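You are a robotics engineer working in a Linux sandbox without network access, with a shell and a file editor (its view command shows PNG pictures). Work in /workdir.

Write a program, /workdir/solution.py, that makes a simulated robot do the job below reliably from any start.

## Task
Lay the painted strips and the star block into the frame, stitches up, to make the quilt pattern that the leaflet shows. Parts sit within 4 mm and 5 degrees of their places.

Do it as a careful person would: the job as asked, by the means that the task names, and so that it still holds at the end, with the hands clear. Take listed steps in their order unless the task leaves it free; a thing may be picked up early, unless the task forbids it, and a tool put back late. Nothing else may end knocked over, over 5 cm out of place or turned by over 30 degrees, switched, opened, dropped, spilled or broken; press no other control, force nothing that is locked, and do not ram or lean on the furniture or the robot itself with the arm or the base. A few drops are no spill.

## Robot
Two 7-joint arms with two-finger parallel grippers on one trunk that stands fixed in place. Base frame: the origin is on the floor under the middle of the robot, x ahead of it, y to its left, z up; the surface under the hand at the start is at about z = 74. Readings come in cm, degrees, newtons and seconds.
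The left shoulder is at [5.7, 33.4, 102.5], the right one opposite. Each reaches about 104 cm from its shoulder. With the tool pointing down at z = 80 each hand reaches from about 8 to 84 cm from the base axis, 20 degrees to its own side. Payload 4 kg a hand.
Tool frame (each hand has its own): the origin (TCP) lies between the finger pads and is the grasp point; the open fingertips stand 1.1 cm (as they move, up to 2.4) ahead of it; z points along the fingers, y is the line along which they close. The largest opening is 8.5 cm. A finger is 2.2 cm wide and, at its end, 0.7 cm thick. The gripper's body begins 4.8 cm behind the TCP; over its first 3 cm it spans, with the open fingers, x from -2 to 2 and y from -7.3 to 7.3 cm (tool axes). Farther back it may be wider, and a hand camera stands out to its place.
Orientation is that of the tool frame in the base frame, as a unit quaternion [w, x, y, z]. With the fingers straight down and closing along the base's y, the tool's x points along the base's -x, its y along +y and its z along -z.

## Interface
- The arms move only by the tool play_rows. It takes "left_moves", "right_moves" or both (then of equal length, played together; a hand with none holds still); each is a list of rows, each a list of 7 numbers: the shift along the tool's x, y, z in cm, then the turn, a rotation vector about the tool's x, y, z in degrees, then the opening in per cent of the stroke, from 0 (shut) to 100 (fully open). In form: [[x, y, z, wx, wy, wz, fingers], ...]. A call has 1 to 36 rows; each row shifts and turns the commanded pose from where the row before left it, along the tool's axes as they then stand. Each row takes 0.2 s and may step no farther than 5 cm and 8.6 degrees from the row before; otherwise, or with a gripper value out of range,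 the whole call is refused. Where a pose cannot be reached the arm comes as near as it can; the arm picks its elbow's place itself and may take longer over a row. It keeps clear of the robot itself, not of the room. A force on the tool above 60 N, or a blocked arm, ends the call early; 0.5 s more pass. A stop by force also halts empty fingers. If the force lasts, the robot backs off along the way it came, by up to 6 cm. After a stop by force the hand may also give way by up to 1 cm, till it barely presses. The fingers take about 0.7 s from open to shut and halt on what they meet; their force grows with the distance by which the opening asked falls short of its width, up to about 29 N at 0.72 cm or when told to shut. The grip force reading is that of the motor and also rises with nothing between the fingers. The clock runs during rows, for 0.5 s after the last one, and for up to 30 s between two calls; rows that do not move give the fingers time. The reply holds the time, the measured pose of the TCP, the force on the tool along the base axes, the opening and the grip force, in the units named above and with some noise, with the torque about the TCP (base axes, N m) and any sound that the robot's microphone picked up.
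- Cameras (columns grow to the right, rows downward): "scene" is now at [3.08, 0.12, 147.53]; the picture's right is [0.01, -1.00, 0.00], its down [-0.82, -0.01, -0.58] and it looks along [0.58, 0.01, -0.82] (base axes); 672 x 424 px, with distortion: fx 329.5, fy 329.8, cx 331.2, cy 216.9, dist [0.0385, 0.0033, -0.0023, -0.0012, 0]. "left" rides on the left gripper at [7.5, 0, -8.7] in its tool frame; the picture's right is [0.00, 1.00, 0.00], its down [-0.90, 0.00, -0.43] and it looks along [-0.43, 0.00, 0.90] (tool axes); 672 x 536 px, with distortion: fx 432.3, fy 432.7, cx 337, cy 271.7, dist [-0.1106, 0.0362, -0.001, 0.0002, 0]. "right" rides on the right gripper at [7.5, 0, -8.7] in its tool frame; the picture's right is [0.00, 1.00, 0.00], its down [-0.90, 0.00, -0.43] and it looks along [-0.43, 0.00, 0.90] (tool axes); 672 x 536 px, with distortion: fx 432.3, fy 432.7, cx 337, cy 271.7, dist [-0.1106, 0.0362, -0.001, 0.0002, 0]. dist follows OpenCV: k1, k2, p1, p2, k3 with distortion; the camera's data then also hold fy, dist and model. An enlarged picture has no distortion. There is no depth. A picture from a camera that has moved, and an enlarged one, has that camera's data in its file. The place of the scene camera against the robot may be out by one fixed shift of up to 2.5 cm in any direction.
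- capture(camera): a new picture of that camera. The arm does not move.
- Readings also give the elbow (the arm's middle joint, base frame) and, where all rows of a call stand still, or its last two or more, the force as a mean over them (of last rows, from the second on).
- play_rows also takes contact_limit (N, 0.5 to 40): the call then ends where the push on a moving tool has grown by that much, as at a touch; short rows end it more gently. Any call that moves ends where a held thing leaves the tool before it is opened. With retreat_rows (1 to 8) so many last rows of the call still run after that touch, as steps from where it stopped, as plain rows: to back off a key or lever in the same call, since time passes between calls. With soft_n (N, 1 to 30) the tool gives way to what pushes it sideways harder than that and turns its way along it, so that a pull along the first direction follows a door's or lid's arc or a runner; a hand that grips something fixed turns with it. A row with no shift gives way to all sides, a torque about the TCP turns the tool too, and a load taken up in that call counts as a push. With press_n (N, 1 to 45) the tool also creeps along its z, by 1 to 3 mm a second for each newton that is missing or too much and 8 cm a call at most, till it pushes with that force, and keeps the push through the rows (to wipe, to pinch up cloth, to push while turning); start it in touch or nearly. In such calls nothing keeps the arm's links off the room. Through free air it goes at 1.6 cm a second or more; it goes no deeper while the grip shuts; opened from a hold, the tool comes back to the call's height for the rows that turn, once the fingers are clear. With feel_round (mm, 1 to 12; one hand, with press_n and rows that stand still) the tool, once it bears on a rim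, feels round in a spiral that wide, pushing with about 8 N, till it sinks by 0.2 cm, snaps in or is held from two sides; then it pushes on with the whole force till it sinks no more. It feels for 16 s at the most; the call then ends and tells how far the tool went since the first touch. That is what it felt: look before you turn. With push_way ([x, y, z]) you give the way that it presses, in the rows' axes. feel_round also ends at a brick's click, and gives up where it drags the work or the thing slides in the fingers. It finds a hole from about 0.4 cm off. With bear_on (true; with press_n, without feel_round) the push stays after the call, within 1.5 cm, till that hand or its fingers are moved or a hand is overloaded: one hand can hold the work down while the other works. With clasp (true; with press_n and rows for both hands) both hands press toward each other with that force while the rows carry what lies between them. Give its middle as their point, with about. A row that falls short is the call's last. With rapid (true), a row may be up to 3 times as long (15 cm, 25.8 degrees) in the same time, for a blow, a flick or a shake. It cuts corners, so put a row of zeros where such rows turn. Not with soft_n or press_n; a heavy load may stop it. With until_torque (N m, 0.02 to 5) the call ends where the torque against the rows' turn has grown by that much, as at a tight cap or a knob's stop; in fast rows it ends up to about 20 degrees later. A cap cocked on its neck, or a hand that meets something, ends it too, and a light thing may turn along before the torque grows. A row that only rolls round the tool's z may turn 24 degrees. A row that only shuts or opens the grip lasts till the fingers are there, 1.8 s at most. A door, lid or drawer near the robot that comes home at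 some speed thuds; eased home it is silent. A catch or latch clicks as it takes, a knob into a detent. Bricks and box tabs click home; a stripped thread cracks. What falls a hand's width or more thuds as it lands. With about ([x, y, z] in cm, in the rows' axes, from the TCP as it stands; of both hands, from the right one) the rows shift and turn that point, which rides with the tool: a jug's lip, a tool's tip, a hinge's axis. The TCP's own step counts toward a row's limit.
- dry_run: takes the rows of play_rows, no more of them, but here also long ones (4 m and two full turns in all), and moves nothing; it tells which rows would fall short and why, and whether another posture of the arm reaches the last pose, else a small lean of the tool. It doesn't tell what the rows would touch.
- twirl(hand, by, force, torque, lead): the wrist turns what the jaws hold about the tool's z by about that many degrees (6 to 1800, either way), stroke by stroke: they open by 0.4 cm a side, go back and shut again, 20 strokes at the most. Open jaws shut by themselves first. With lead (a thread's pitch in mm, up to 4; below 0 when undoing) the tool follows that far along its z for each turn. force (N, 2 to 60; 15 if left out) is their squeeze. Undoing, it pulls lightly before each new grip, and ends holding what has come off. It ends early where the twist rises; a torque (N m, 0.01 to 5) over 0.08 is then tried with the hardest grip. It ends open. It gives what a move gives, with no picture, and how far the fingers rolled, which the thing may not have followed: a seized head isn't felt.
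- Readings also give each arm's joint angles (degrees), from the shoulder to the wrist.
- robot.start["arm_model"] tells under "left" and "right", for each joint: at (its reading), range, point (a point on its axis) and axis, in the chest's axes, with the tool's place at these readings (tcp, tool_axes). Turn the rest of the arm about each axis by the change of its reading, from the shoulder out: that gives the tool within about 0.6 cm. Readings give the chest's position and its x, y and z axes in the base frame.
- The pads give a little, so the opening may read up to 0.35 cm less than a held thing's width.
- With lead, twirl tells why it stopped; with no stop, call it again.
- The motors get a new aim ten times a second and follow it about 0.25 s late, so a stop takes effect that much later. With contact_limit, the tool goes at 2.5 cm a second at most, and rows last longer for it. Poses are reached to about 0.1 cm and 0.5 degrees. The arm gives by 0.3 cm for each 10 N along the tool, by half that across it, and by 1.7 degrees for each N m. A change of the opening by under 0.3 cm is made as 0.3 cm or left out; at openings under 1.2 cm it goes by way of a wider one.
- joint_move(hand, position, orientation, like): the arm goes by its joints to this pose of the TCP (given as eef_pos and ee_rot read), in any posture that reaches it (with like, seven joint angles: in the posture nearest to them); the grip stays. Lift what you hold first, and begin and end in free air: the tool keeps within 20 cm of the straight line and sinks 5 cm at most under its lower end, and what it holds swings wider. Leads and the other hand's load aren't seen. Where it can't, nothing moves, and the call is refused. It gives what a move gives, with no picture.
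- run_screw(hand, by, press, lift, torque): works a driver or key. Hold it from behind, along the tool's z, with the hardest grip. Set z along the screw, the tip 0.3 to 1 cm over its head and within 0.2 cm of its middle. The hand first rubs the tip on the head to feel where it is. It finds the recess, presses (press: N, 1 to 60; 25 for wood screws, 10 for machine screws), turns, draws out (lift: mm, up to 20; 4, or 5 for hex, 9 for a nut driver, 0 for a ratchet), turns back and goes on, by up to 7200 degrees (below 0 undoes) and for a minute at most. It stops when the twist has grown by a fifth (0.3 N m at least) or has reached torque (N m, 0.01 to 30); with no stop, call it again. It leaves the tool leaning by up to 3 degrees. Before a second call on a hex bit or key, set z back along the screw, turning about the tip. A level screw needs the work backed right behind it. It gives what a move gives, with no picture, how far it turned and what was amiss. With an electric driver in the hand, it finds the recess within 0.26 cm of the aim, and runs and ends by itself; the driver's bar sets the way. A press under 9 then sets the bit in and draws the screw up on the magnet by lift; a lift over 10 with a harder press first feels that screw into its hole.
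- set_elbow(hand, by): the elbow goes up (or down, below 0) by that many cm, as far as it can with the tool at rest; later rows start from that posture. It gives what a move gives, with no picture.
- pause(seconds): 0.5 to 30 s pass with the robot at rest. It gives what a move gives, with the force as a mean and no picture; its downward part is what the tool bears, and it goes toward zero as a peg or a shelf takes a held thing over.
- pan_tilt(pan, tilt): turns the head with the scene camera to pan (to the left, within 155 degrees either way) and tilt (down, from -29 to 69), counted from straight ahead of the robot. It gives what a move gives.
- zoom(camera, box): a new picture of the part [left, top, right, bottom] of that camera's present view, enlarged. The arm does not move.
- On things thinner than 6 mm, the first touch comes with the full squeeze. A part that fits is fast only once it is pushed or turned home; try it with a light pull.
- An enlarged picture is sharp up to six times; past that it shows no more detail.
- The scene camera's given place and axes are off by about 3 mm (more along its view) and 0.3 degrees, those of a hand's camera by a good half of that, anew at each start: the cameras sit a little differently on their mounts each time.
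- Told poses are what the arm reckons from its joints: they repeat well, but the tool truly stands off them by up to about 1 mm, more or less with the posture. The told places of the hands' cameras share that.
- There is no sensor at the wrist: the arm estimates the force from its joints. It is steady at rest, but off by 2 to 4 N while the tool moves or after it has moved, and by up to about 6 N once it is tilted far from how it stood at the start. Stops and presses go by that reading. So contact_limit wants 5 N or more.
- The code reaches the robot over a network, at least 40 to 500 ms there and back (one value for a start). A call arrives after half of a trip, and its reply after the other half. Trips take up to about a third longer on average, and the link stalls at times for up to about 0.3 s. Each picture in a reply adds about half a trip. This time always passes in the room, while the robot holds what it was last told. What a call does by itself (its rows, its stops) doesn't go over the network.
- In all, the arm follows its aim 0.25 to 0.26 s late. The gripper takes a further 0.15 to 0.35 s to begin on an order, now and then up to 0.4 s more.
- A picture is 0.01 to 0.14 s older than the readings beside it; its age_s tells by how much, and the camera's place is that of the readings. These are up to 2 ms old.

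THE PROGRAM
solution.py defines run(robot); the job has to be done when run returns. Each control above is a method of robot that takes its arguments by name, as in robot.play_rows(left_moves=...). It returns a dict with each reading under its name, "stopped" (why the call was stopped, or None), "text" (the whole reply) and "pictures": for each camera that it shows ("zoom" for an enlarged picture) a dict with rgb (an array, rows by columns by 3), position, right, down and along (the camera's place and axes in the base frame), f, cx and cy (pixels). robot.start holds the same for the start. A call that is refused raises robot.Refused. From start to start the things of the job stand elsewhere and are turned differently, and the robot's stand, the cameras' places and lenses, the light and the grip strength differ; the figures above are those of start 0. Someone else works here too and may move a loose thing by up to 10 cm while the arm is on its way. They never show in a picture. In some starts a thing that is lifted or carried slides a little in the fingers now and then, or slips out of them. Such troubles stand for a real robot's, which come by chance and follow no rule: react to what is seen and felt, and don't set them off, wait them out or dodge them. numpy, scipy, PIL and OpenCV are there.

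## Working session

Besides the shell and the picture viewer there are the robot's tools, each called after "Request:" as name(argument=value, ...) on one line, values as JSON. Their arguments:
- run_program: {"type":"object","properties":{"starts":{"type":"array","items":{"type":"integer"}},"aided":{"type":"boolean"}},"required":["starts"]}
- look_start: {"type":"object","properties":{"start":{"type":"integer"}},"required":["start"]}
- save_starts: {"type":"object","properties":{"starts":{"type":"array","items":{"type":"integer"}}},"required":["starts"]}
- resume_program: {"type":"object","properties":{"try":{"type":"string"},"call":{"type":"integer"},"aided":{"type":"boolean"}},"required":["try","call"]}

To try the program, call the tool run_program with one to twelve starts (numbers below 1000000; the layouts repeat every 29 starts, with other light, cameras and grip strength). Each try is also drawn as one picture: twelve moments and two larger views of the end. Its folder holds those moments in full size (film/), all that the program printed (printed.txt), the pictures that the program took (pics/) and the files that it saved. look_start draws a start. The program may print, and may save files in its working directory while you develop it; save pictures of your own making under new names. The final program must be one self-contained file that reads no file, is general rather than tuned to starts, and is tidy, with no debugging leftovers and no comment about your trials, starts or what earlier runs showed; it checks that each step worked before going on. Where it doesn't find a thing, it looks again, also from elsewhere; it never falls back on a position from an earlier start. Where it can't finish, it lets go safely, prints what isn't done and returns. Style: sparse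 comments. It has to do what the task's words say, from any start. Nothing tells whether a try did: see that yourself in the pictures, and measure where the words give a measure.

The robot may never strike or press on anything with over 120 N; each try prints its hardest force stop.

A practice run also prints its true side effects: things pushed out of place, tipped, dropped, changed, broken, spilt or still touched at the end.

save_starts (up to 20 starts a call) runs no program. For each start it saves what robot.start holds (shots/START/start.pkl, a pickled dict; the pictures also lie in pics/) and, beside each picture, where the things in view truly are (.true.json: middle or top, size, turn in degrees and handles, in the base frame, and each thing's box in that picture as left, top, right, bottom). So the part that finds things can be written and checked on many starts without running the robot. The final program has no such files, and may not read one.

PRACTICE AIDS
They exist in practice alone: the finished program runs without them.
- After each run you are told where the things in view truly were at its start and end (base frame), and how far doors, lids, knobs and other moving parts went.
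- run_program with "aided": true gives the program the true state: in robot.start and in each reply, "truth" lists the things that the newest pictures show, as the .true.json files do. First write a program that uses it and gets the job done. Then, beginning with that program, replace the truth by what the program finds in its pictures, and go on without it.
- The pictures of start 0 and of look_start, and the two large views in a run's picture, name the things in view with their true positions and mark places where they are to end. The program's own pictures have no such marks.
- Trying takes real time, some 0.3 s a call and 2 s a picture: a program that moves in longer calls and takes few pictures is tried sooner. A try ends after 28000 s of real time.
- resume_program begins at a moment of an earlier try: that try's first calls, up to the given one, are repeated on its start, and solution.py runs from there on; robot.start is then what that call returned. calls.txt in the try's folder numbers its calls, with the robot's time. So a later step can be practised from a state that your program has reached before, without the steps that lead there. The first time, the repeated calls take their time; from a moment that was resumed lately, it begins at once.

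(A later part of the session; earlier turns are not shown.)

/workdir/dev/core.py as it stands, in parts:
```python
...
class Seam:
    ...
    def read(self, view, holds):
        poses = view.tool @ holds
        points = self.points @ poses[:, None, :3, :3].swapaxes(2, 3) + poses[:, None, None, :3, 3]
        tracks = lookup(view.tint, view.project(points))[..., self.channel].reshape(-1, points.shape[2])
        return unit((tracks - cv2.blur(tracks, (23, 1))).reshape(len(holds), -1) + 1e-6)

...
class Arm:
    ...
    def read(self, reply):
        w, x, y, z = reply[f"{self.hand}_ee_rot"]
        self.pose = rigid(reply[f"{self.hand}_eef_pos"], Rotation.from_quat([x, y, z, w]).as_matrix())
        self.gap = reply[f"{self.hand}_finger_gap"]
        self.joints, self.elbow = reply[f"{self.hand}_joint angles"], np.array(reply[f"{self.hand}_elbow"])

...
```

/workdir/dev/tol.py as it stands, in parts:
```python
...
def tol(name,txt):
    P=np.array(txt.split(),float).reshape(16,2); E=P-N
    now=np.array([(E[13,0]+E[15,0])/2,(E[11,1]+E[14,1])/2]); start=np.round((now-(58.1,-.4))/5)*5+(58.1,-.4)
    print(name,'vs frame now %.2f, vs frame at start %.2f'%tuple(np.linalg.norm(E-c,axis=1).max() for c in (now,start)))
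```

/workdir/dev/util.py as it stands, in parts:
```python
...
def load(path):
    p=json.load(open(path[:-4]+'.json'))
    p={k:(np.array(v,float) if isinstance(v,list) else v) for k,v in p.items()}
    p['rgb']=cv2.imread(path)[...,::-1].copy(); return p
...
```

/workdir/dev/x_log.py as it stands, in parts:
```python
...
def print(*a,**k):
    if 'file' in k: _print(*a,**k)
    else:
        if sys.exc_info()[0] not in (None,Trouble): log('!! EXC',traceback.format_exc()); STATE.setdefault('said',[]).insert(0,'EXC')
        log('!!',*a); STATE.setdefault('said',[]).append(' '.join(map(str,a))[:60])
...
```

View /tmp/a.png

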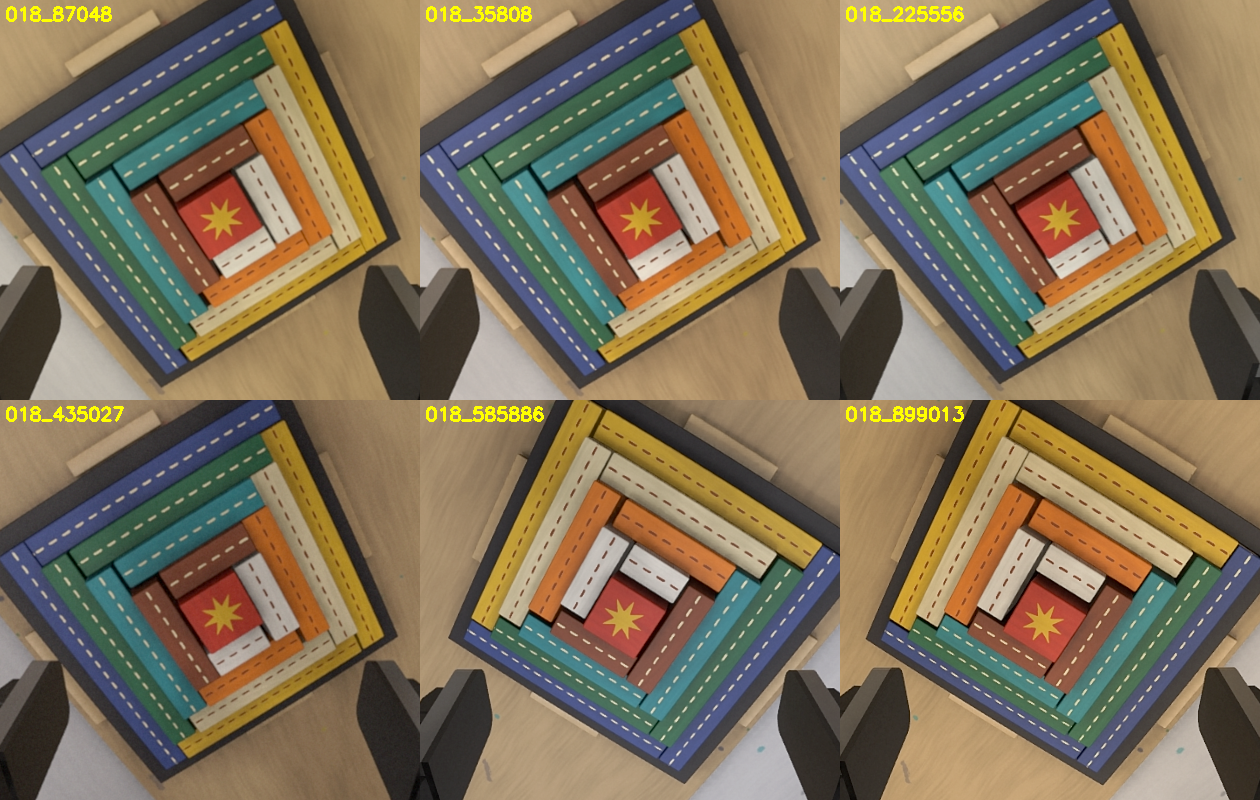

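```bash
cd /workdir && python3 - <<'EOF'
import glob,cv2,numpy as np
d='runs/018_start35808'
caps=[int(l.split()[0]) for l in open(d+'/calls.txt') if 'capture' in l]
F=sorted([f for f in glob.glob(d+'/pics/*.png') if '/000_' not in f],key=lambda x:int(x.split('/')[-1].split('_')[0]))
print(len(caps),len(F))
sel=[(c,f) for c,f in zip(caps,F) if 638<=c<=677]; print([c for c,_ in sel]); ims=[]
for c,f in sel[-9:]:
    im=cv2.resize(cv2.imread(f),(448,357)); cv2.putText(im,str(c),(5,20),0,.7,(0,255,255),2); ims.append(im)
while len(ims)%3: ims.append(ims[0]*0)
cv2.imwrite('/tmp/a.png',np.vstack([np.hstack(ims[i:i+3]) for i in range(0,len(ims),3)]))
EOF
```

```text
164 164
[640, 645, 648, 652, 660, 663, 665, 668, 672, 676]
```

View /tmp/a.png

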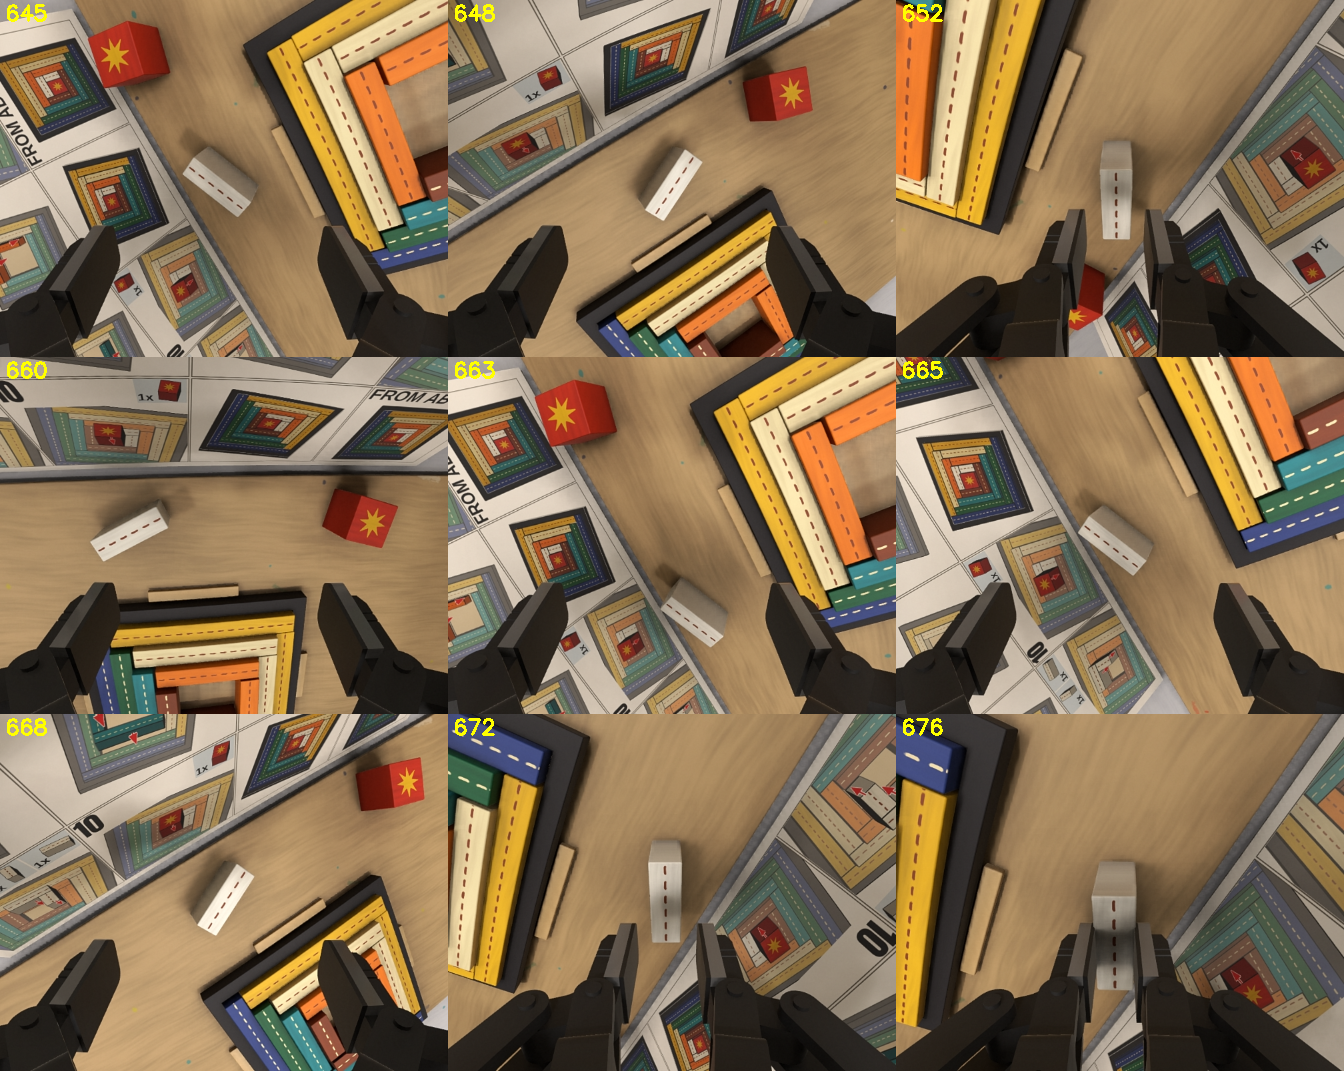

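```bash
cd /workdir && cmp solution.py dev/core.py && echo same && wc -l solution.py && python3 -c "import ast;ast.parse(open('solution.py').read())" && ls
```

```text
same
1676 solution.py
dev
pics
runs
shots
solution.py
src
start0
```

Request:
run_program(starts=[118905,262458,358015,680236,783018,966677])

```text
start 118905: the program ran to its end; ended at 1618 s after 875 calls; force stops 0; side effects: none; picture: runs/019_start118905/film.png
truly, at the start (base frame, cm): short white strip middle [61.3, 24.6, 76.6], turned 75.0 degrees; long white strip middle [82.9, -29.5, 76.6], turned -122.0 degrees; short brown strip middle [80.0, 2.2, 76.6], turned -104.0 degrees; short orange strip middle [56.4, -18.0, 76.2], turned 28.0 degrees; long brown strip middle [58.2, 15.9, 76.6], turned 118.0 degrees; long orange strip middle [77.7, -25.7, 76.2], turned -96.0 degrees; short teal strip middle [65.8, 21.5, 76.2], turned 91.0 degrees; short cream strip middle [43.1, -8.3, 75.0], turned 60.0 degrees; long teal strip middle [40.3, -29.4, 75.3], turned 118.0 degrees; long cream strip middle [76.4, 30.2, 75.9], turned -75.0 degrees; short green strip middle [74.8, -42.5, 75.8], turned -70.0 degrees; short yellow strip middle [43.5, 20.9, 74.6], turned 98.0 degrees; long green strip middle [47.7, -37.9, 75.6], turned -171.0 degrees; long yellow strip middle [71.4, 30.7, 75.5], turned -90.0 degrees; short blue strip middle [67.0, -38.5, 75.5], turned -85.0 degrees; long blue strip middle [62.6, 36.4, 75.5], turned 128.0 degrees
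truly, at the end (base frame, cm): short white strip middle [63.1, -3.2, 77.5], turned 0.0 degrees; long white strip middle [65.9, -1.3, 77.5], turned -90.0 degrees; short brown strip middle [64.0, 2.5, 77.5], turned -180.0 degrees; short orange strip middle [63.2, -5.0, 77.1], turned 0.0 degrees; long brown strip middle [60.2, -0.4, 77.5], turned -90.0 degrees; long orange strip middle [67.7, -1.2, 77.1], turned -90.0 degrees; short teal strip middle [64.1, 4.2, 77.1], turned 0.0 degrees; short cream strip middle [63.1, -6.8, 76.8], turned 0.0 degrees; long teal strip middle [58.4, -0.3, 77.1], turned 90.0 degrees; long cream strip middle [69.5, -1.2, 76.8], turned 90.0 degrees; short green strip middle [63.9, 6.0, 76.8], turned 0.0 degrees; short yellow strip middle [63.0, -8.6, 76.4], turned -180.0 degrees; long green strip middle [56.7, -0.4, 76.8], turned -90.0 degrees; long yellow strip middle [71.2, -1.2, 76.4], turned 90.0 degrees; short blue strip middle [63.9, 7.8, 76.4], turned -180.0 degrees; long blue strip middle [54.9, -0.4, 76.4], turned -90.0 degrees
Setback: the right arm stopped in row 5 (right hand): the held thing left the tool; the commanded pose is now the measured one.
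Setback: the right arm stopped in row 7 (right hand): the held thing left the tool; the commanded pose is now the measured one.
All parts lie in the frame.

start 262458: the program ran to its end; ended at 1375 s after 780 calls; force stops 0; side effects: none; picture: runs/019_start262458/film.png
truly, at the start (base frame, cm): short white strip middle [64.6, 13.1, 76.6], turned -34.0 degrees; long white strip middle [77.3, -30.0, 76.6], turned -112.0 degrees; short brown strip middle [75.3, 16.8, 76.6], turned -3.0 degrees; short orange strip middle [43.6, -2.1, 75.3], turned 70.0 degrees; long brown strip middle [36.6, 15.7, 75.7], turned 8.0 degrees; long orange strip middle [73.9, -18.3, 76.2], turned 24.0 degrees; short teal strip middle [66.4, 24.0, 76.2], turned -96.0 degrees; short cream strip middle [52.1, -23.4, 75.9], turned 171.0 degrees; long teal strip middle [60.2, -34.2, 76.2], turned -90.0 degrees; long cream strip middle [80.2, 31.0, 75.9], turned 82.0 degrees; short green strip middle [76.4, -42.1, 75.8], turned -36.0 degrees; short yellow strip middle [60.2, 31.6, 75.5], turned -90.0 degrees; long green strip middle [40.6, -36.1, 75.0], turned 93.0 degrees; long yellow strip middle [71.4, 30.7, 75.5], turned -90.0 degrees; short blue strip middle [65.7, -37.5, 75.5], turned 77.0 degrees; long blue strip middle [53.9, 19.9, 75.5], turned 168.0 degrees
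truly, at the end (base frame, cm): short white strip middle [63.0, -3.3, 77.5], turned 0.0 degrees; long white strip middle [65.9, -1.4, 77.5], turned -90.0 degrees; short brown strip middle [64.1, 2.4, 77.5], turned 0.0 degrees; short orange strip middle [63.0, -5.1, 77.1], turned 0.0 degrees; long brown strip middle [60.2, -0.3, 77.5], turned -90.0 degrees; long orange strip middle [67.7, -1.3, 77.1], turned 90.0 degrees; short teal strip middle [63.9, 4.2, 77.1], turned 180.0 degrees; short cream strip middle [63.1, -6.8, 76.8], turned 0.0 degrees; long teal strip middle [58.4, -0.4, 77.1], turned -90.0 degrees; long cream strip middle [69.4, -1.2, 76.8], turned -90.0 degrees; short green strip middle [63.8, 6.0, 76.8], turned 0.0 degrees; short yellow strip middle [63.0, -8.6, 76.4], turned 180.0 degrees; long green strip middle [56.6, -0.3, 76.8], turned 90.0 degrees; long yellow strip middle [71.2, -1.3, 76.4], turned 90.0 degrees; short blue strip middle [64.0, 7.7, 76.4], turned 0.0 degrees; long blue strip middle [54.9, -0.4, 76.4], turned 90.0 degrees
Setback: the long teal strip is not where it was.
All parts lie in the frame.

start 358015: the program ran to its end; ended at 1440 s after 836 calls; force stops 0; side effects: none; picture: runs/019_start358015/film.png
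truly, at the start (base frame, cm): short white strip middle [45.7, 23.5, 75.7], turned -139.0 degrees; long white strip middle [82.1, -1.5, 76.6], turned 82.0 degrees; short brown strip middle [73.7, 27.5, 76.6], turned -85.0 degrees; short orange strip middle [43.0, 1.0, 75.3], turned 53.0 degrees; long brown strip middle [36.1, 26.6, 75.7], turned -172.0 degrees; long orange strip middle [63.9, -31.2, 76.2], turned 152.0 degrees; short teal strip middle [81.4, 32.0, 76.2], turned -72.0 degrees; short cream strip middle [60.2, -15.0, 75.9], turned -90.0 degrees; long teal strip middle [49.3, -35.7, 76.0], turned 44.0 degrees; long cream strip middle [77.4, 17.3, 75.9], turned -91.0 degrees; short green strip middle [76.8, -38.5, 74.9], turned -173.0 degrees; short yellow strip middle [60.2, 36.6, 75.5], turned -90.0 degrees; long green strip middle [50.8, -24.3, 75.9], turned -152.0 degrees; long yellow strip middle [69.0, 40.1, 75.5], turned 52.0 degrees; short blue strip middle [78.9, -26.2, 75.5], turned 4.0 degrees; long blue strip middle [58.7, 24.0, 75.5], turned -18.0 degrees
truly, at the end (base frame, cm): short white strip middle [63.2, 1.7, 77.5], turned -180.0 degrees; long white strip middle [66.0, 3.6, 77.5], turned 90.0 degrees; short brown strip middle [64.2, 7.4, 77.5], turned -180.0 degrees; short orange strip middle [63.2, -0.1, 77.1], turned 0.0 degrees; long brown strip middle [60.3, 4.3, 77.5], turned 90.0 degrees; long orange strip middle [67.8, 3.7, 77.1], turned 90.0 degrees; short teal strip middle [64.1, 9.2, 77.1], turned 0.0 degrees; short cream strip middle [63.3, -1.9, 76.8], turned -180.0 degrees; long teal strip middle [58.5, 4.5, 77.1], turned 90.0 degrees; long cream strip middle [69.6, 3.8, 76.8], turned -90.0 degrees; short green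 strip middle [63.9, 10.9, 76.8], turned -180.0 degrees; short yellow strip middle [63.3, -3.6, 76.4], turned -180.0 degrees; long green strip middle [56.8, 4.6, 76.8], turned -90.0 degrees; long yellow strip middle [71.3, 3.6, 76.4], turned -90.0 degrees; short blue strip middle [64.0, 12.7, 76.4], turned 0.0 degrees; long blue strip middle [55.0, 4.5, 76.4], turned -90.0 degrees
All parts lie in the frame.

start 680236: the program ran to its end; ended at 1802 s after 880 calls; force stops 0; side effects: none; picture: runs/019_start680236/film.png
truly, at the start (base frame, cm): short white strip middle [57.5, 29.1, 76.6], turned 170.0 degrees; long white strip middle [65.8, -17.3, 76.6], turned -90.0 degrees; short brown strip middle [72.0, 20.4, 76.6], turned 22.0 degrees; short orange strip middle [53.9, -22.4, 76.2], turned -178.0 degrees; long brown strip middle [44.7, 7.2, 75.7], turned -57.0 degrees; long orange strip middle [71.4, -19.1, 76.2], turned -90.0 degrees; short teal strip middle [70.4, 31.4, 76.2], turned -17.0 degrees; short cream strip middle [48.5, -35.2, 74.9], turned 86.0 degrees; long teal strip middle [44.8, -22.7, 75.3], turned -124.0 degrees; long cream strip middle [81.0, 27.5, 75.9], turned -107.0 degrees; short green strip middle [79.5, -34.8, 75.9], turned -167.0 degrees; short yellow strip middle [48.0, 19.2, 75.2], turned 60.0 degrees; long green strip middle [58.7, -39.0, 75.9], turned 55.0 degrees; long yellow strip middle [73.5, 38.3, 75.5], turned -6.0 degrees; short blue strip middle [65.8, -31.5, 75.5], turned -90.0 degrees; long blue strip middle [53.6, 35.1, 75.5], turned -165.0 degrees
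truly, at the end (base frame, cm): short white strip middle [63.0, -3.3, 77.5], turned 180.0 degrees; long white strip middle [66.0, -1.4, 77.5], turned -90.0 degrees; short brown strip middle [64.1, 2.4, 77.5], turned 0.0 degrees; short orange strip middle [63.2, -5.1, 77.1], turned 180.0 degrees; long brown strip middle [60.2, -0.4, 77.5], turned -90.0 degrees; long orange strip middle [67.7, -1.2, 77.1], turned -90.0 degrees; short teal strip middle [64.1, 4.2, 77.1], turned 180.0 degrees; short cream strip middle [63.1, -6.9, 76.8], turned 0.0 degrees; long teal strip middle [58.4, -0.6, 77.1], turned -90.0 degrees; long cream strip middle [69.5, -1.3, 76.8], turned 90.0 degrees; short green strip middle [63.9, 5.9, 76.8], turned 180.0 degrees; short yellow strip middle [63.0, -8.6, 76.4], turned 180.0 degrees; long green strip middle [56.7, -0.5, 76.8], turned 90.0 degrees; long yellow strip middle [71.2, -1.3, 76.4], turned 90.0 degrees; short blue strip middle [64.0, 7.7, 76.4], turned 180.0 degrees; long blue strip middle [54.9, -0.5, 76.4], turned 90.0 degrees
Setback: the right arm stopped in row 9 (right hand): the held thing left the tool; the commanded pose is now the measured one.
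All parts lie in the frame.

start 783018: the program ran to its end; ended at 1319 s after 761 calls; force stops 0; side effects: none; picture: runs/019_start783018/film.png
truly, at the start (base frame, cm): short white strip middle [51.6, 1.4, 75.7], turned 103.0 degrees; long white strip middle [84.6, -12.8, 76.6], turned 71.0 degrees; short brown strip middle [76.7, 38.5, 76.6], turned 2.0 degrees; short orange strip middle [52.7, -26.5, 75.8], turned 157.0 degrees; long brown strip middle [52.4, 6.5, 75.7], turned 9.0 degrees; long orange strip middle [81.4, -33.0, 76.2], turned -65.0 degrees; short teal strip middle [70.8, 18.3, 76.2], turned -90.0 degrees; short cream strip middle [55.1, -14.5, 75.8], turned 176.0 degrees; long teal strip middle [66.9, -41.3, 76.2], turned -98.0 degrees; long cream strip middle [70.8, 32.5, 75.9], turned -90.0 degrees; short green strip middle [76.4, -33.3, 75.9], turned -90.0 degrees; short yellow strip middle [63.6, 18.5, 75.5], turned -86.0 degrees; long green strip middle [59.6, -32.4, 75.9], turned -90.0 degrees; long yellow strip middle [83.8, 30.1, 75.5], turned -152.0 degrees; short blue strip middle [70.8, -31.5, 75.5], turned -90.0 degrees; long blue strip middle [54.1, 30.7, 75.2], turned 111.0 degrees
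truly, at the end (base frame, cm): short white strip middle [68.0, -3.3, 77.5], turned 0.0 degrees; long white strip middle [71.0, -1.4, 77.5], turned -90.0 degrees; short brown strip middle [69.2, 2.4, 77.5], turned 0.0 degrees; short orange strip middle [68.1, -5.1, 77.1], turned 0.0 degrees; long brown strip middle [65.3, -0.3, 77.5], turned -90.0 degrees; long orange strip middle [72.8, -1.3, 77.1], turned 90.0 degrees; short teal strip middle [69.0, 4.2, 77.1], turned -180.0 degrees; short cream strip middle [68.2, -6.9, 76.8], turned -180.0 degrees; long teal strip middle [63.5, -0.4, 77.1], turned -90.0 degrees; long cream strip middle [74.6, -1.2, 76.8], turned 90.0 degrees; short green strip middle [69.0, 5.9, 76.8], turned -180.0 degrees; short yellow strip middle [68.2, -8.6, 76.4], turned 0.0 degrees; long green strip middle [61.8, -0.4, 76.8], turned -90.0 degrees; long yellow strip middle [76.3, -1.3, 76.4], turned 90.0 degrees; short blue strip middle [69.0, 7.7, 76.4], turned -180.0 degrees; long blue strip middle [60.0, -0.4, 76.4], turned -90.0 degrees
All parts lie in the frame.

start 966677: the program ran to its end; ended at 1690 s after 963 calls; force stops 0; side effects: none; picture: runs/019_start966677/film.png
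truly, at the start (base frame, cm): short white strip middle [45.5, 9.4, 75.7], turned 165.0 degrees; long white strip middle [65.5, -14.1, 76.6], turned -6.0 degrees; short brown strip middle [78.6, 33.6, 76.6], turned 100.0 degrees; short orange strip middle [50.4, -19.1, 76.1], turned 179.0 degrees; long brown strip middle [61.7, 35.6, 76.6], turned 59.0 degrees; long orange strip middle [71.4, -19.1, 76.2], turned -90.0 degrees; short teal strip middle [71.6, 24.5, 76.2], turned 23.0 degrees; short cream strip middle [41.6, -0.9, 75.0], turned -49.0 degrees; long teal strip middle [52.4, -30.4, 76.2], turned 10.0 degrees; long cream strip middle [71.4, 38.6, 75.9], turned -63.0 degrees; short green strip middle [79.9, -32.4, 75.9], turned -111.0 degrees; short yellow strip middle [35.9, 16.6, 74.6], turned 96.0 degrees; long green strip middle [53.7, -25.2, 75.9], turned 7.0 degrees; long yellow strip middle [79.4, 11.0, 75.5], turned -92.0 degrees; short blue strip middle [68.7, -33.6, 75.5], turned -54.0 degrees; long blue strip middle [54.6, 29.8, 75.5], turned -90.0 degrees
truly, at the end (base frame, cm): short white strip middle [63.1, -3.3, 77.5], turned 0.0 degrees; long white strip middle [66.0, -1.4, 77.5], turned 90.0 degrees; short brown strip middle [64.2, 2.4, 77.5], turned 0.0 degrees; short orange strip middle [63.2, -5.1, 77.1], turned 180.0 degrees; long brown strip middle [60.2, -0.6, 77.5], turned -90.0 degrees; long orange strip middle [67.8, -1.4, 77.1], turned -90.0 degrees; short teal strip middle [64.1, 4.2, 77.1], turned 0.0 degrees; short cream strip middle [63.2, -6.9, 76.8], turned 180.0 degrees; long teal strip middle [58.5, -0.3, 77.1], turned 90.0 degrees; long cream strip middle [69.5, -1.4, 76.8], turned 90.0 degrees; short green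 strip middle [64.0, 5.9, 76.8], turned 180.0 degrees; short yellow strip middle [63.0, -8.6, 76.4], turned 0.0 degrees; long green strip middle [56.7, -0.4, 76.8], turned 90.0 degrees; long yellow strip middle [71.3, -1.4, 76.4], turned 90.0 degrees; short blue strip middle [63.9, 7.7, 76.4], turned 180.0 degrees; long blue strip middle [55.0, -0.4, 76.4], turned 90.0 degrees
Setback: the right arm stopped in row 5 (right hand): the held thing left the tool; the commanded pose is now the measured one.
Setback: the right arm stopped in row 7 (right hand): the held thing left the tool; the commanded pose is now the measured one.
Setback: the right arm stopped in row 5 (right hand): the held thing left the tool; the commanded pose is now the measured one.
All parts lie in the frame.
```

```bash
cd /workdir && cat dev/tol.py; cat dev/ends.py; python3 dev/ends.py 019_118905 019_262458 019_358015 019_680236 019_783018 019_966677; ls runs/019_start118905 | head; for s in 118905 262458 358015 680236 783018 966677; do echo == $s; cat runs/019_start$s/printed.txt | cut -c1-200; done
```

```text
import numpy as np
N=np.array([(0,-2.7),(2.7,-.9),(.9,2.7),(0,-4.5),(-2.7,0),(4.5,-.9),(.9,4.5),(0,-6.3),(-4.5,0),(6.3,-.9),(.9,6.3),(0,-8.1),(-6.3,0),(8.1,-.9),(.9,8.1),(-8.1,0)])
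def tol(name,txt):
    P=np.array(txt.split(),float).reshape(16,2); E=P-N
    now=np.array([(E[13,0]+E[15,0])/2,(E[11,1]+E[14,1])/2]); start=np.round((now-(58.1,-.4))/5)*5+(58.1,-.4)
    print(name,'vs frame now %.2f, vs frame at start %.2f'%tuple(np.linalg.norm(E-c,axis=1).max() for c in (now,start)))
# ends.py RUN... : last hand-camera picture of each run, cropped
import sys,glob,cv2,numpy as np
ims=[]
for r in sys.argv[1:]:
    d='/workdir/runs/'+r.replace('_','_start')
    f=sorted(glob.glob(d+'/pics/*t.png'),key=lambda x:int(x.split('/')[-1].split('_')[0]))[-1]
    im=cv2.imread(f)[68:468,126:546].copy(); im=(255*(im/255)**.8).astype('u1'); cv2.putText(im,r,(5,20),0,.6,(0,255,255),2); ims.append(im)
while len(ims)%3: ims.append(ims[0]*0)
cv2.imwrite('/tmp/a.png',np.vstack([np.hstack(ims[i:i+3]) for i in range(0,len(ims),3)]))
calls.txt
film
film.png
pics
printed.txt
solution.py
== 118905
Setback: the right arm stopped in row 5 (right hand): the held thing left the tool; the commanded pose is now the measured one.
Setback: the right arm stopped in row 7 (right hand): the held thing left the tool; the commanded pose is now the measured one.
All parts lie in the frame.
== 262458
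Setback: the long teal strip is not where it was.
All parts lie in the frame.
== 358015
All parts lie in the frame.
== 680236
Setback: the right arm stopped in row 9 (right hand): the held thing left the tool; the commanded pose is now the measured one.
All parts lie in the frame.
== 783018
All parts lie in the frame.
== 966677
Setback: the right arm stopped in row 5 (right hand): the held thing left the tool; the commanded pose is now the measured one.
Setback: the right arm stopped in row 7 (right hand): the held thing left the tool; the commanded pose is now the measured one.
Setback: the right arm stopped in row 5 (right hand): the held thing left the tool; the commanded pose is now the measured one.
All parts lie in the frame.
```

View /tmp/a.png

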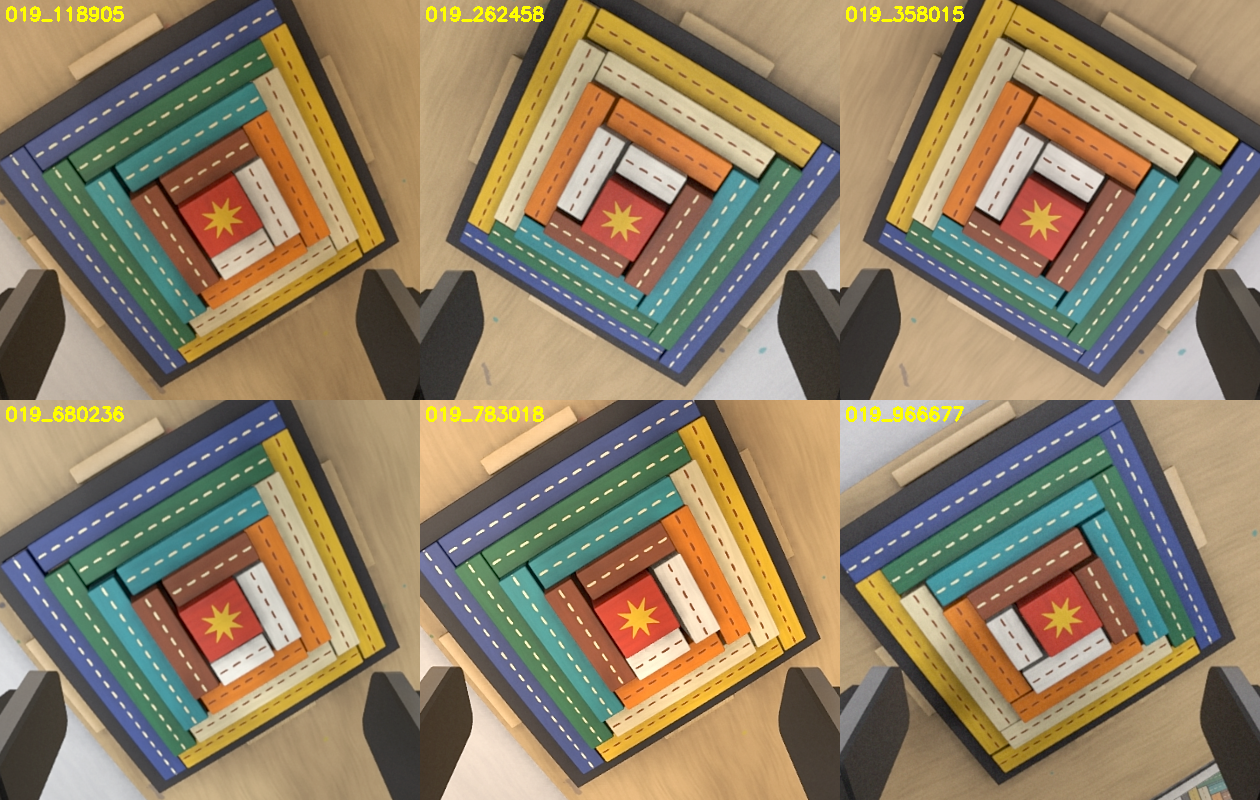

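```bash
cd /workdir/dev && python3 - <<'E'
from tol import tol
tol("118905","63.1 -3.2 65.9 -1.3 64.0 2.5 63.2 -5.0 60.2 -0.4 67.7 -1.2 64.1 4.2 63.1 -6.8 58.4 -0.3 69.5 -1.2 63.9 6.0 63.0 -8.6 56.7 -0.4 71.2 -1.2 63.9 7.8 54.9 -0.4")
tol("262458","63.0 -3.3 65.9 -1.4 64.1 2.4 63.0 -5.1 60.2 -0.3 67.7 -1.3 63.9 4.2 63.1 -6.8 58.4 -0.4 69.4 -1.2 63.8 6.0 63.0 -8.6 56.6 -0.3 71.2 -1.3 64.0 7.7 54.9 -0.4")
tol("358015","63.2 1.7 66.0 3.6 64.2 7.4 63.2 -0.1 60.3 4.3 67.8 3.7 64.1 9.2 63.3 -1.9 58.5 4.5 69.6 3.8 63.9 10.9 63.3 -3.6 56.8 4.6 71.3 3.6 64.0 12.7 55.0 4.5")
tol("680236","63.0 -3.3 66.0 -1.4 64.1 2.4 63.2 -5.1 60.2 -0.4 67.7 -1.2 64.1 4.2 63.1 -6.9 58.4 -0.6 69.5 -1.3 63.9 5.9 63.0 -8.6 56.7 -0.5 71.2 -1.3 64.0 7.7 54.9 -0.5")
tol("783018","68.0 -3.3 71.0 -1.4 69.2 2.4 68.1 -5.1 65.3 -0.3 72.8 -1.3 69.0 4.2 68.2 -6.9 63.5 -0.4 74.6 -1.2 69.0 5.9 68.2 -8.6 61.8 -0.4 76.3 -1.3 69.0 7.7 60.0 -0.4")
tol("966677","63.1 -3.3 66.0 -1.4 64.2 2.4 63.2 -5.1 60.2 -0.6 67.8 -1.4 64.1 4.2 63.2 -6.9 58.5 -0.3 69.5 -1.4 64.0 5.9 63.0 -8.6 56.7 -0.4 71.3 -1.4 63.9 7.7 55.0 -0.4")
E
cd /workdir; cmp solution.py runs/019_start966677/solution.py && cmp solution.py runs/018_start87048/solution.py && echo unchanged; grep -n "open(\|truth\|pickle\|imwrite\|imread" solution.py; grep -c Setback runs/01[89]_*/printed.txt
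```

```text
118905 vs frame now 0.21, vs frame at start 0.22
262458 vs frame now 0.21, vs frame at start 0.22
358015 vs frame now 0.29, vs frame at start 0.32
680236 vs frame now 0.25, vs frame at start 0.28
783018 vs frame now 0.21, vs frame at start 0.22
966677 vs frame now 0.29, vs frame at start 0.28
unchanged
runs/018_start225556/printed.txt:3
runs/018_start35808/printed.txt:1
runs/018_start435027/printed.txt:0
runs/018_start585886/printed.txt:0
runs/018_start87048/printed.txt:0
runs/018_start899013/printed.txt:5
runs/019_start118905/printed.txt:2
runs/019_start262458/printed.txt:1
runs/019_start358015/printed.txt:0
runs/019_start680236/printed.txt:1
runs/019_start783018/printed.txt:0
runs/019_start966677/printed.txt:3
```

View /workdir/runs/019_start966677/film.png

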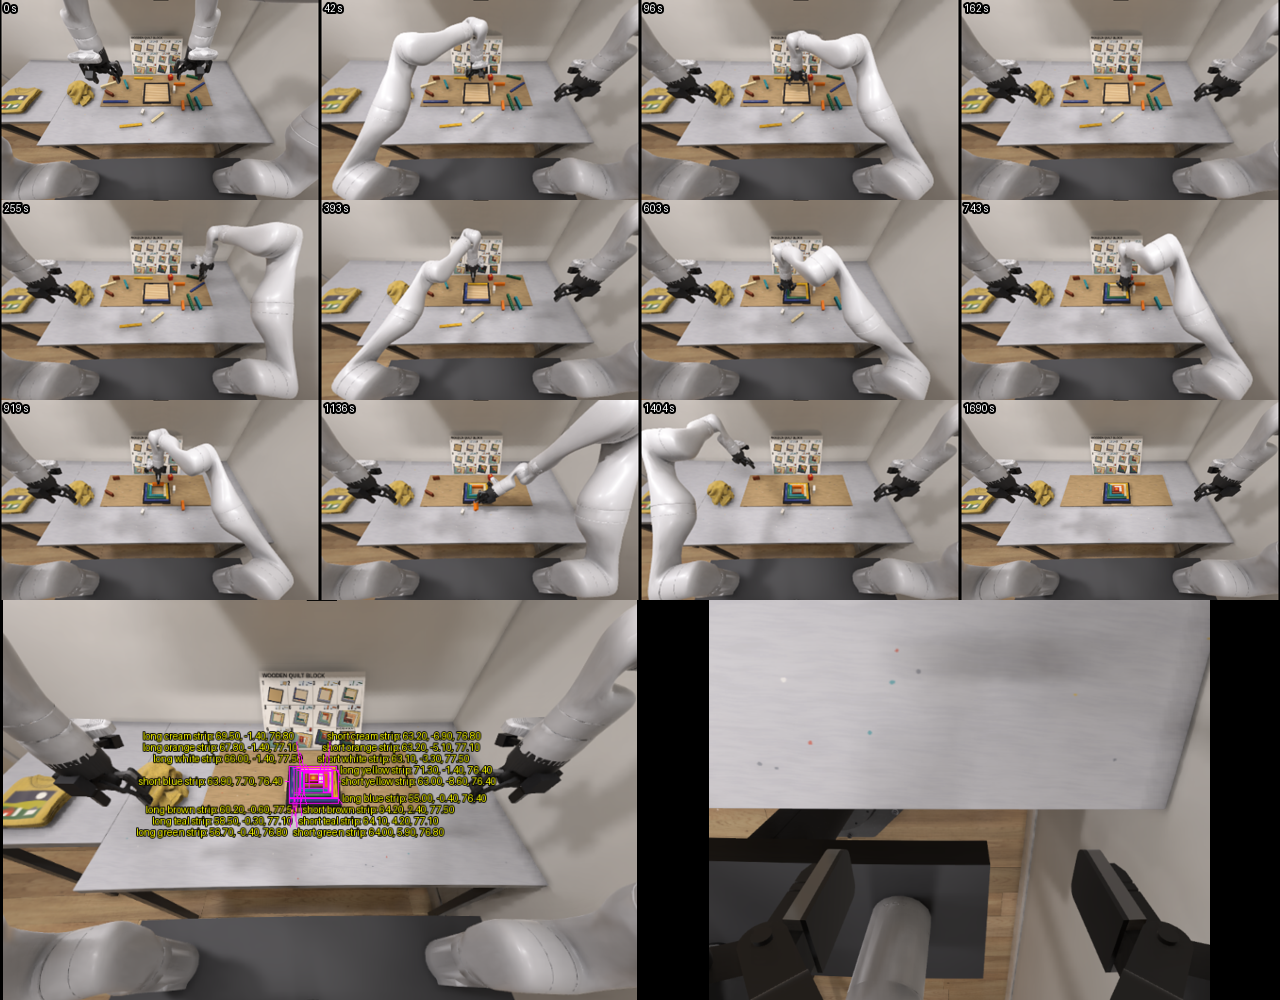

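```bash
cd /workdir; cut -c1-90 runs/018_start225556/printed.txt runs/018_start899013/printed.txt; head -5 runs/019_start966677/calls.txt | cut -c1-250; for s in 118905 680236 966677; do echo == $s; grep -n -i "left the\|stop" runs/019_start$s/calls.txt | grep -i "left the" | cut -c1-260; done; grep -n "is not where it was" -B25 -A5 solution.py
```

```text
Setback: the right arm stopped in row 5 (right hand): the held thing left the tool; the co
Setback: the left arm stopped in row 5 (left hand): the held thing left the tool; the comm
Setback: the left arm stopped in row 4 (left hand): the held thing left the tool; the comm
All parts lie in the frame.
Setback: the left arm stopped in row 5 (left hand): the held thing left the tool; the comm
Setback: the right arm stopped in row 6 (right hand): the held thing left the tool; the co
Setback: the left arm stopped in row 1 (left hand): the held thing left the tool; the comm
Setback: the right arm stopped in row 5 (right hand): the held thing left the tool; the co
Setback: the right arm stopped in row 8 (right hand): the held thing left the tool; the co
All parts lie in the frame.
1 2.7 s play_rows
2 5.3 s play_rows
3 7.8 s play_rows
4 9.2 s set_elbow
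5 11.8 s play_rows
== 118905
== 680236
== 966677
1407-                seed = rigid(target) @ spin(z=heading(side) + 90)
1408-                other = identify(part, views, seed, [self.bench.level(target)], self.rng, hidden)
1409-                score, pose, marked = max(other, judge(part, views, pose, hidden), key=lambda result: result[0])
1410-            if score > LEAST_SCORE + 0.1:
1411-                part.pose = pose
1412-                self.bench.settle(part)
1413-                return
1414-            if not self.search_near(part, views, target, 15):
1415-                self.lose(part, target)
1416-        raise Trouble(f"the {part.name} was not made out")
1417-
1418-    def check_hold(self, arm, seam):
1419-        """Sees whether the part has slid in the fingers."""
1420-        hold, match = seam.follow(arm.look(), arm.hold, UP * (fingertip(arm.width) - GRIP_DEPTH / 2), self.rng)
1421-        if abs(arm.gap - arm.width) > 0.6 or match < 0.5:
1422-            raise Trouble(f"the {arm.part.name} has slipped")
1423-        arm.hold = hold
1424-
1425-    # Handling
1426-
1427-    def close_on(self, arm, part, grasp, spread, hidden):
1428-        """From just above the part: measures it once more, goes down and grips it."""
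1429-        view = arm.look()
1430-        pose, support = fit_pose([view], outline_lines(part, part.face_up()), part.pose, spread, hidden=hidden)
1431-        if support < 0.35 or likeness(part, [view], pose) < 0.4:
1432:            raise Trouble(f"the {part.name} is not where it was")
1433-        tool = grasp.on(pose)
1434-        arm.go(backed(tool, 2.2), speed=1.5, gap=grasp.opening, rest=0)
1435-        arm.move(tool, speed=0.45, contact_limit=8)
1436-        if twist(arm.pose, tool)[2] > 0.25:
1437-            raise Trouble(f"the fingers met something above the {part.name}")
```

```bash
cd /workdir; python3 - <<'E'
import glob,json,numpy as np,cv2
fs=sorted(glob.glob('runs/019_start262458/pics/*right.json'),key=lambda x:int(x.split('/')[-1].split('_')[0]))
print(len(fs)); 
j=json.load(open(fs[0])); print({k:j[k] for k in j})
sel=[]
for f in fs:
    j=json.load(open(f)); p=np.array(j['position']); a=np.array(j['along'])
    t=(76-p[2])/a[2]; q=p+a*t
    if np.hypot(q[0]-60.2,q[1]+34.2)<13 and 0<t<45:
        print(f.split('/')[-1],p.round(1),q.round(1)); sel.append(f)
E
```

```text
101
{'position': [37.53, -9.04, 112.53], 'right': [-0.0002, 1.0, 0.0012], 'down': [0.9024, -0.0004, 0.4309], 'along': [0.4309, 0.0012, -0.9024], 'f': 432.3, 'cx': 337.0, 'cy': 271.7, 'fy': 432.7, 'dist': [-0.1106, 0.0362, -0.001, 0.0002, 0], 'model': 'radial', 'age_s': 0.037}
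100_right.json [ 70.1 -38.3 113. ] [ 70.2 -38.4  76. ]
102_right.json [ 55.2 -38.3 112.8] [ 55.1 -38.3  76. ]
153_right.json [ 55.4 -35.   96.1] [ 65.5 -37.3  76. ]
159_right.json [ 76.  -39.9  96. ] [ 66.1 -37.5  76. ]
162_right.json [ 67.  -32.3  90.7] [ 65.3 -39.1  76. ]
167_right.json [ 67.  -32.2  86.6] [ 65.8 -37.2  76. ]
480_right.json [ 70.7 -34.2  96.8] [ 60.2 -34.2  76. ]
485_right.json [ 49.9 -34.   96.8] [ 60.3 -34.1  76. ]
487_right.json [ 60.2 -26.6  92.1] [ 60.3 -34.3  76. ]
489_right.json [ 49.7 -34.2  96.7] [ 60.3 -34.2  76. ]
493_right.json [ 70.7 -34.1  96.7] [ 60.1 -34.   76. ]
495_right.json [ 77.  -32.5  96.8] [ 66.3 -32.8  76. ]
500_right.json [ 55.9 -32.8  96.7] [ 66.7 -32.6  76. ]
503_right.json [ 66.3 -25.2  92. ] [ 66.4 -32.6  76. ]
507_right.json [ 66.3 -25.2  88.1] [ 66.4 -31.   76. ]
```

```bash
cd /workdir; python3 - <<'E'
import cv2,numpy as np
ims=[]
for n in (480,485,487,489,500,503):
    im=cv2.resize(cv2.imread(f'runs/019_start262458/pics/{n}_right.png'),(420,335)); cv2.putText(im,str(n),(5,22),0,.7,(0,255,255),2); ims.append(im)
cv2.imwrite('/tmp/b.png',np.vstack([np.hstack(ims[:3]),np.hstack(ims[3:])]))
E
```

```text
(no output)
```

View /tmp/b.png

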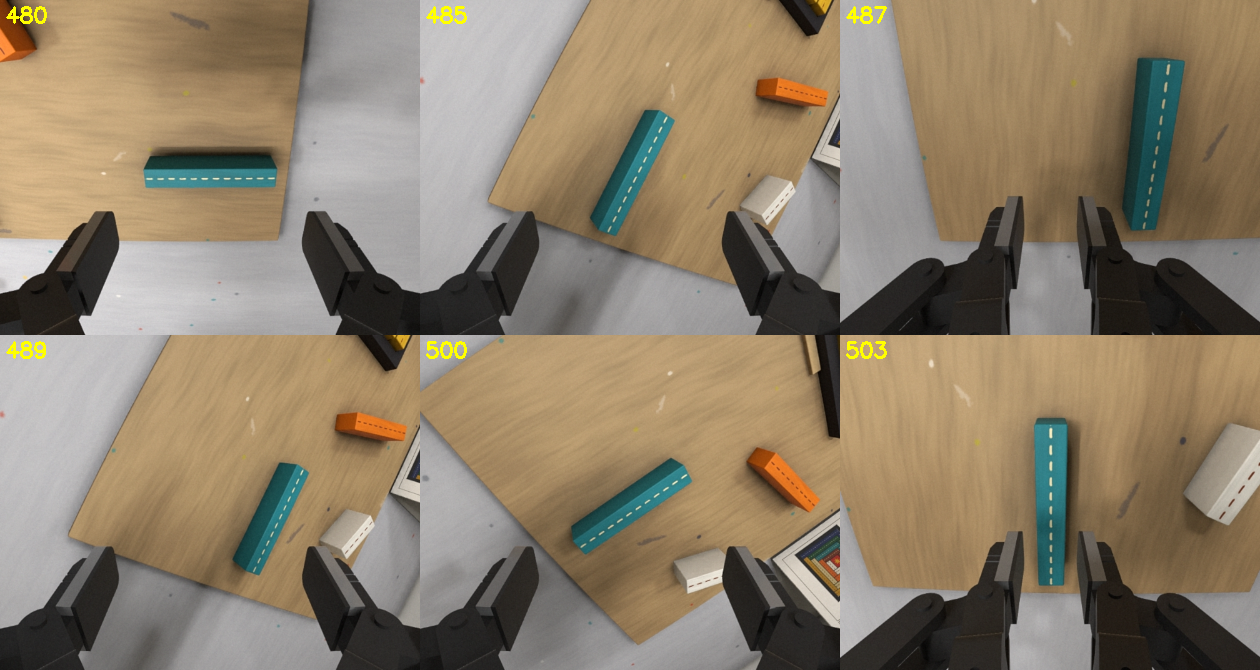

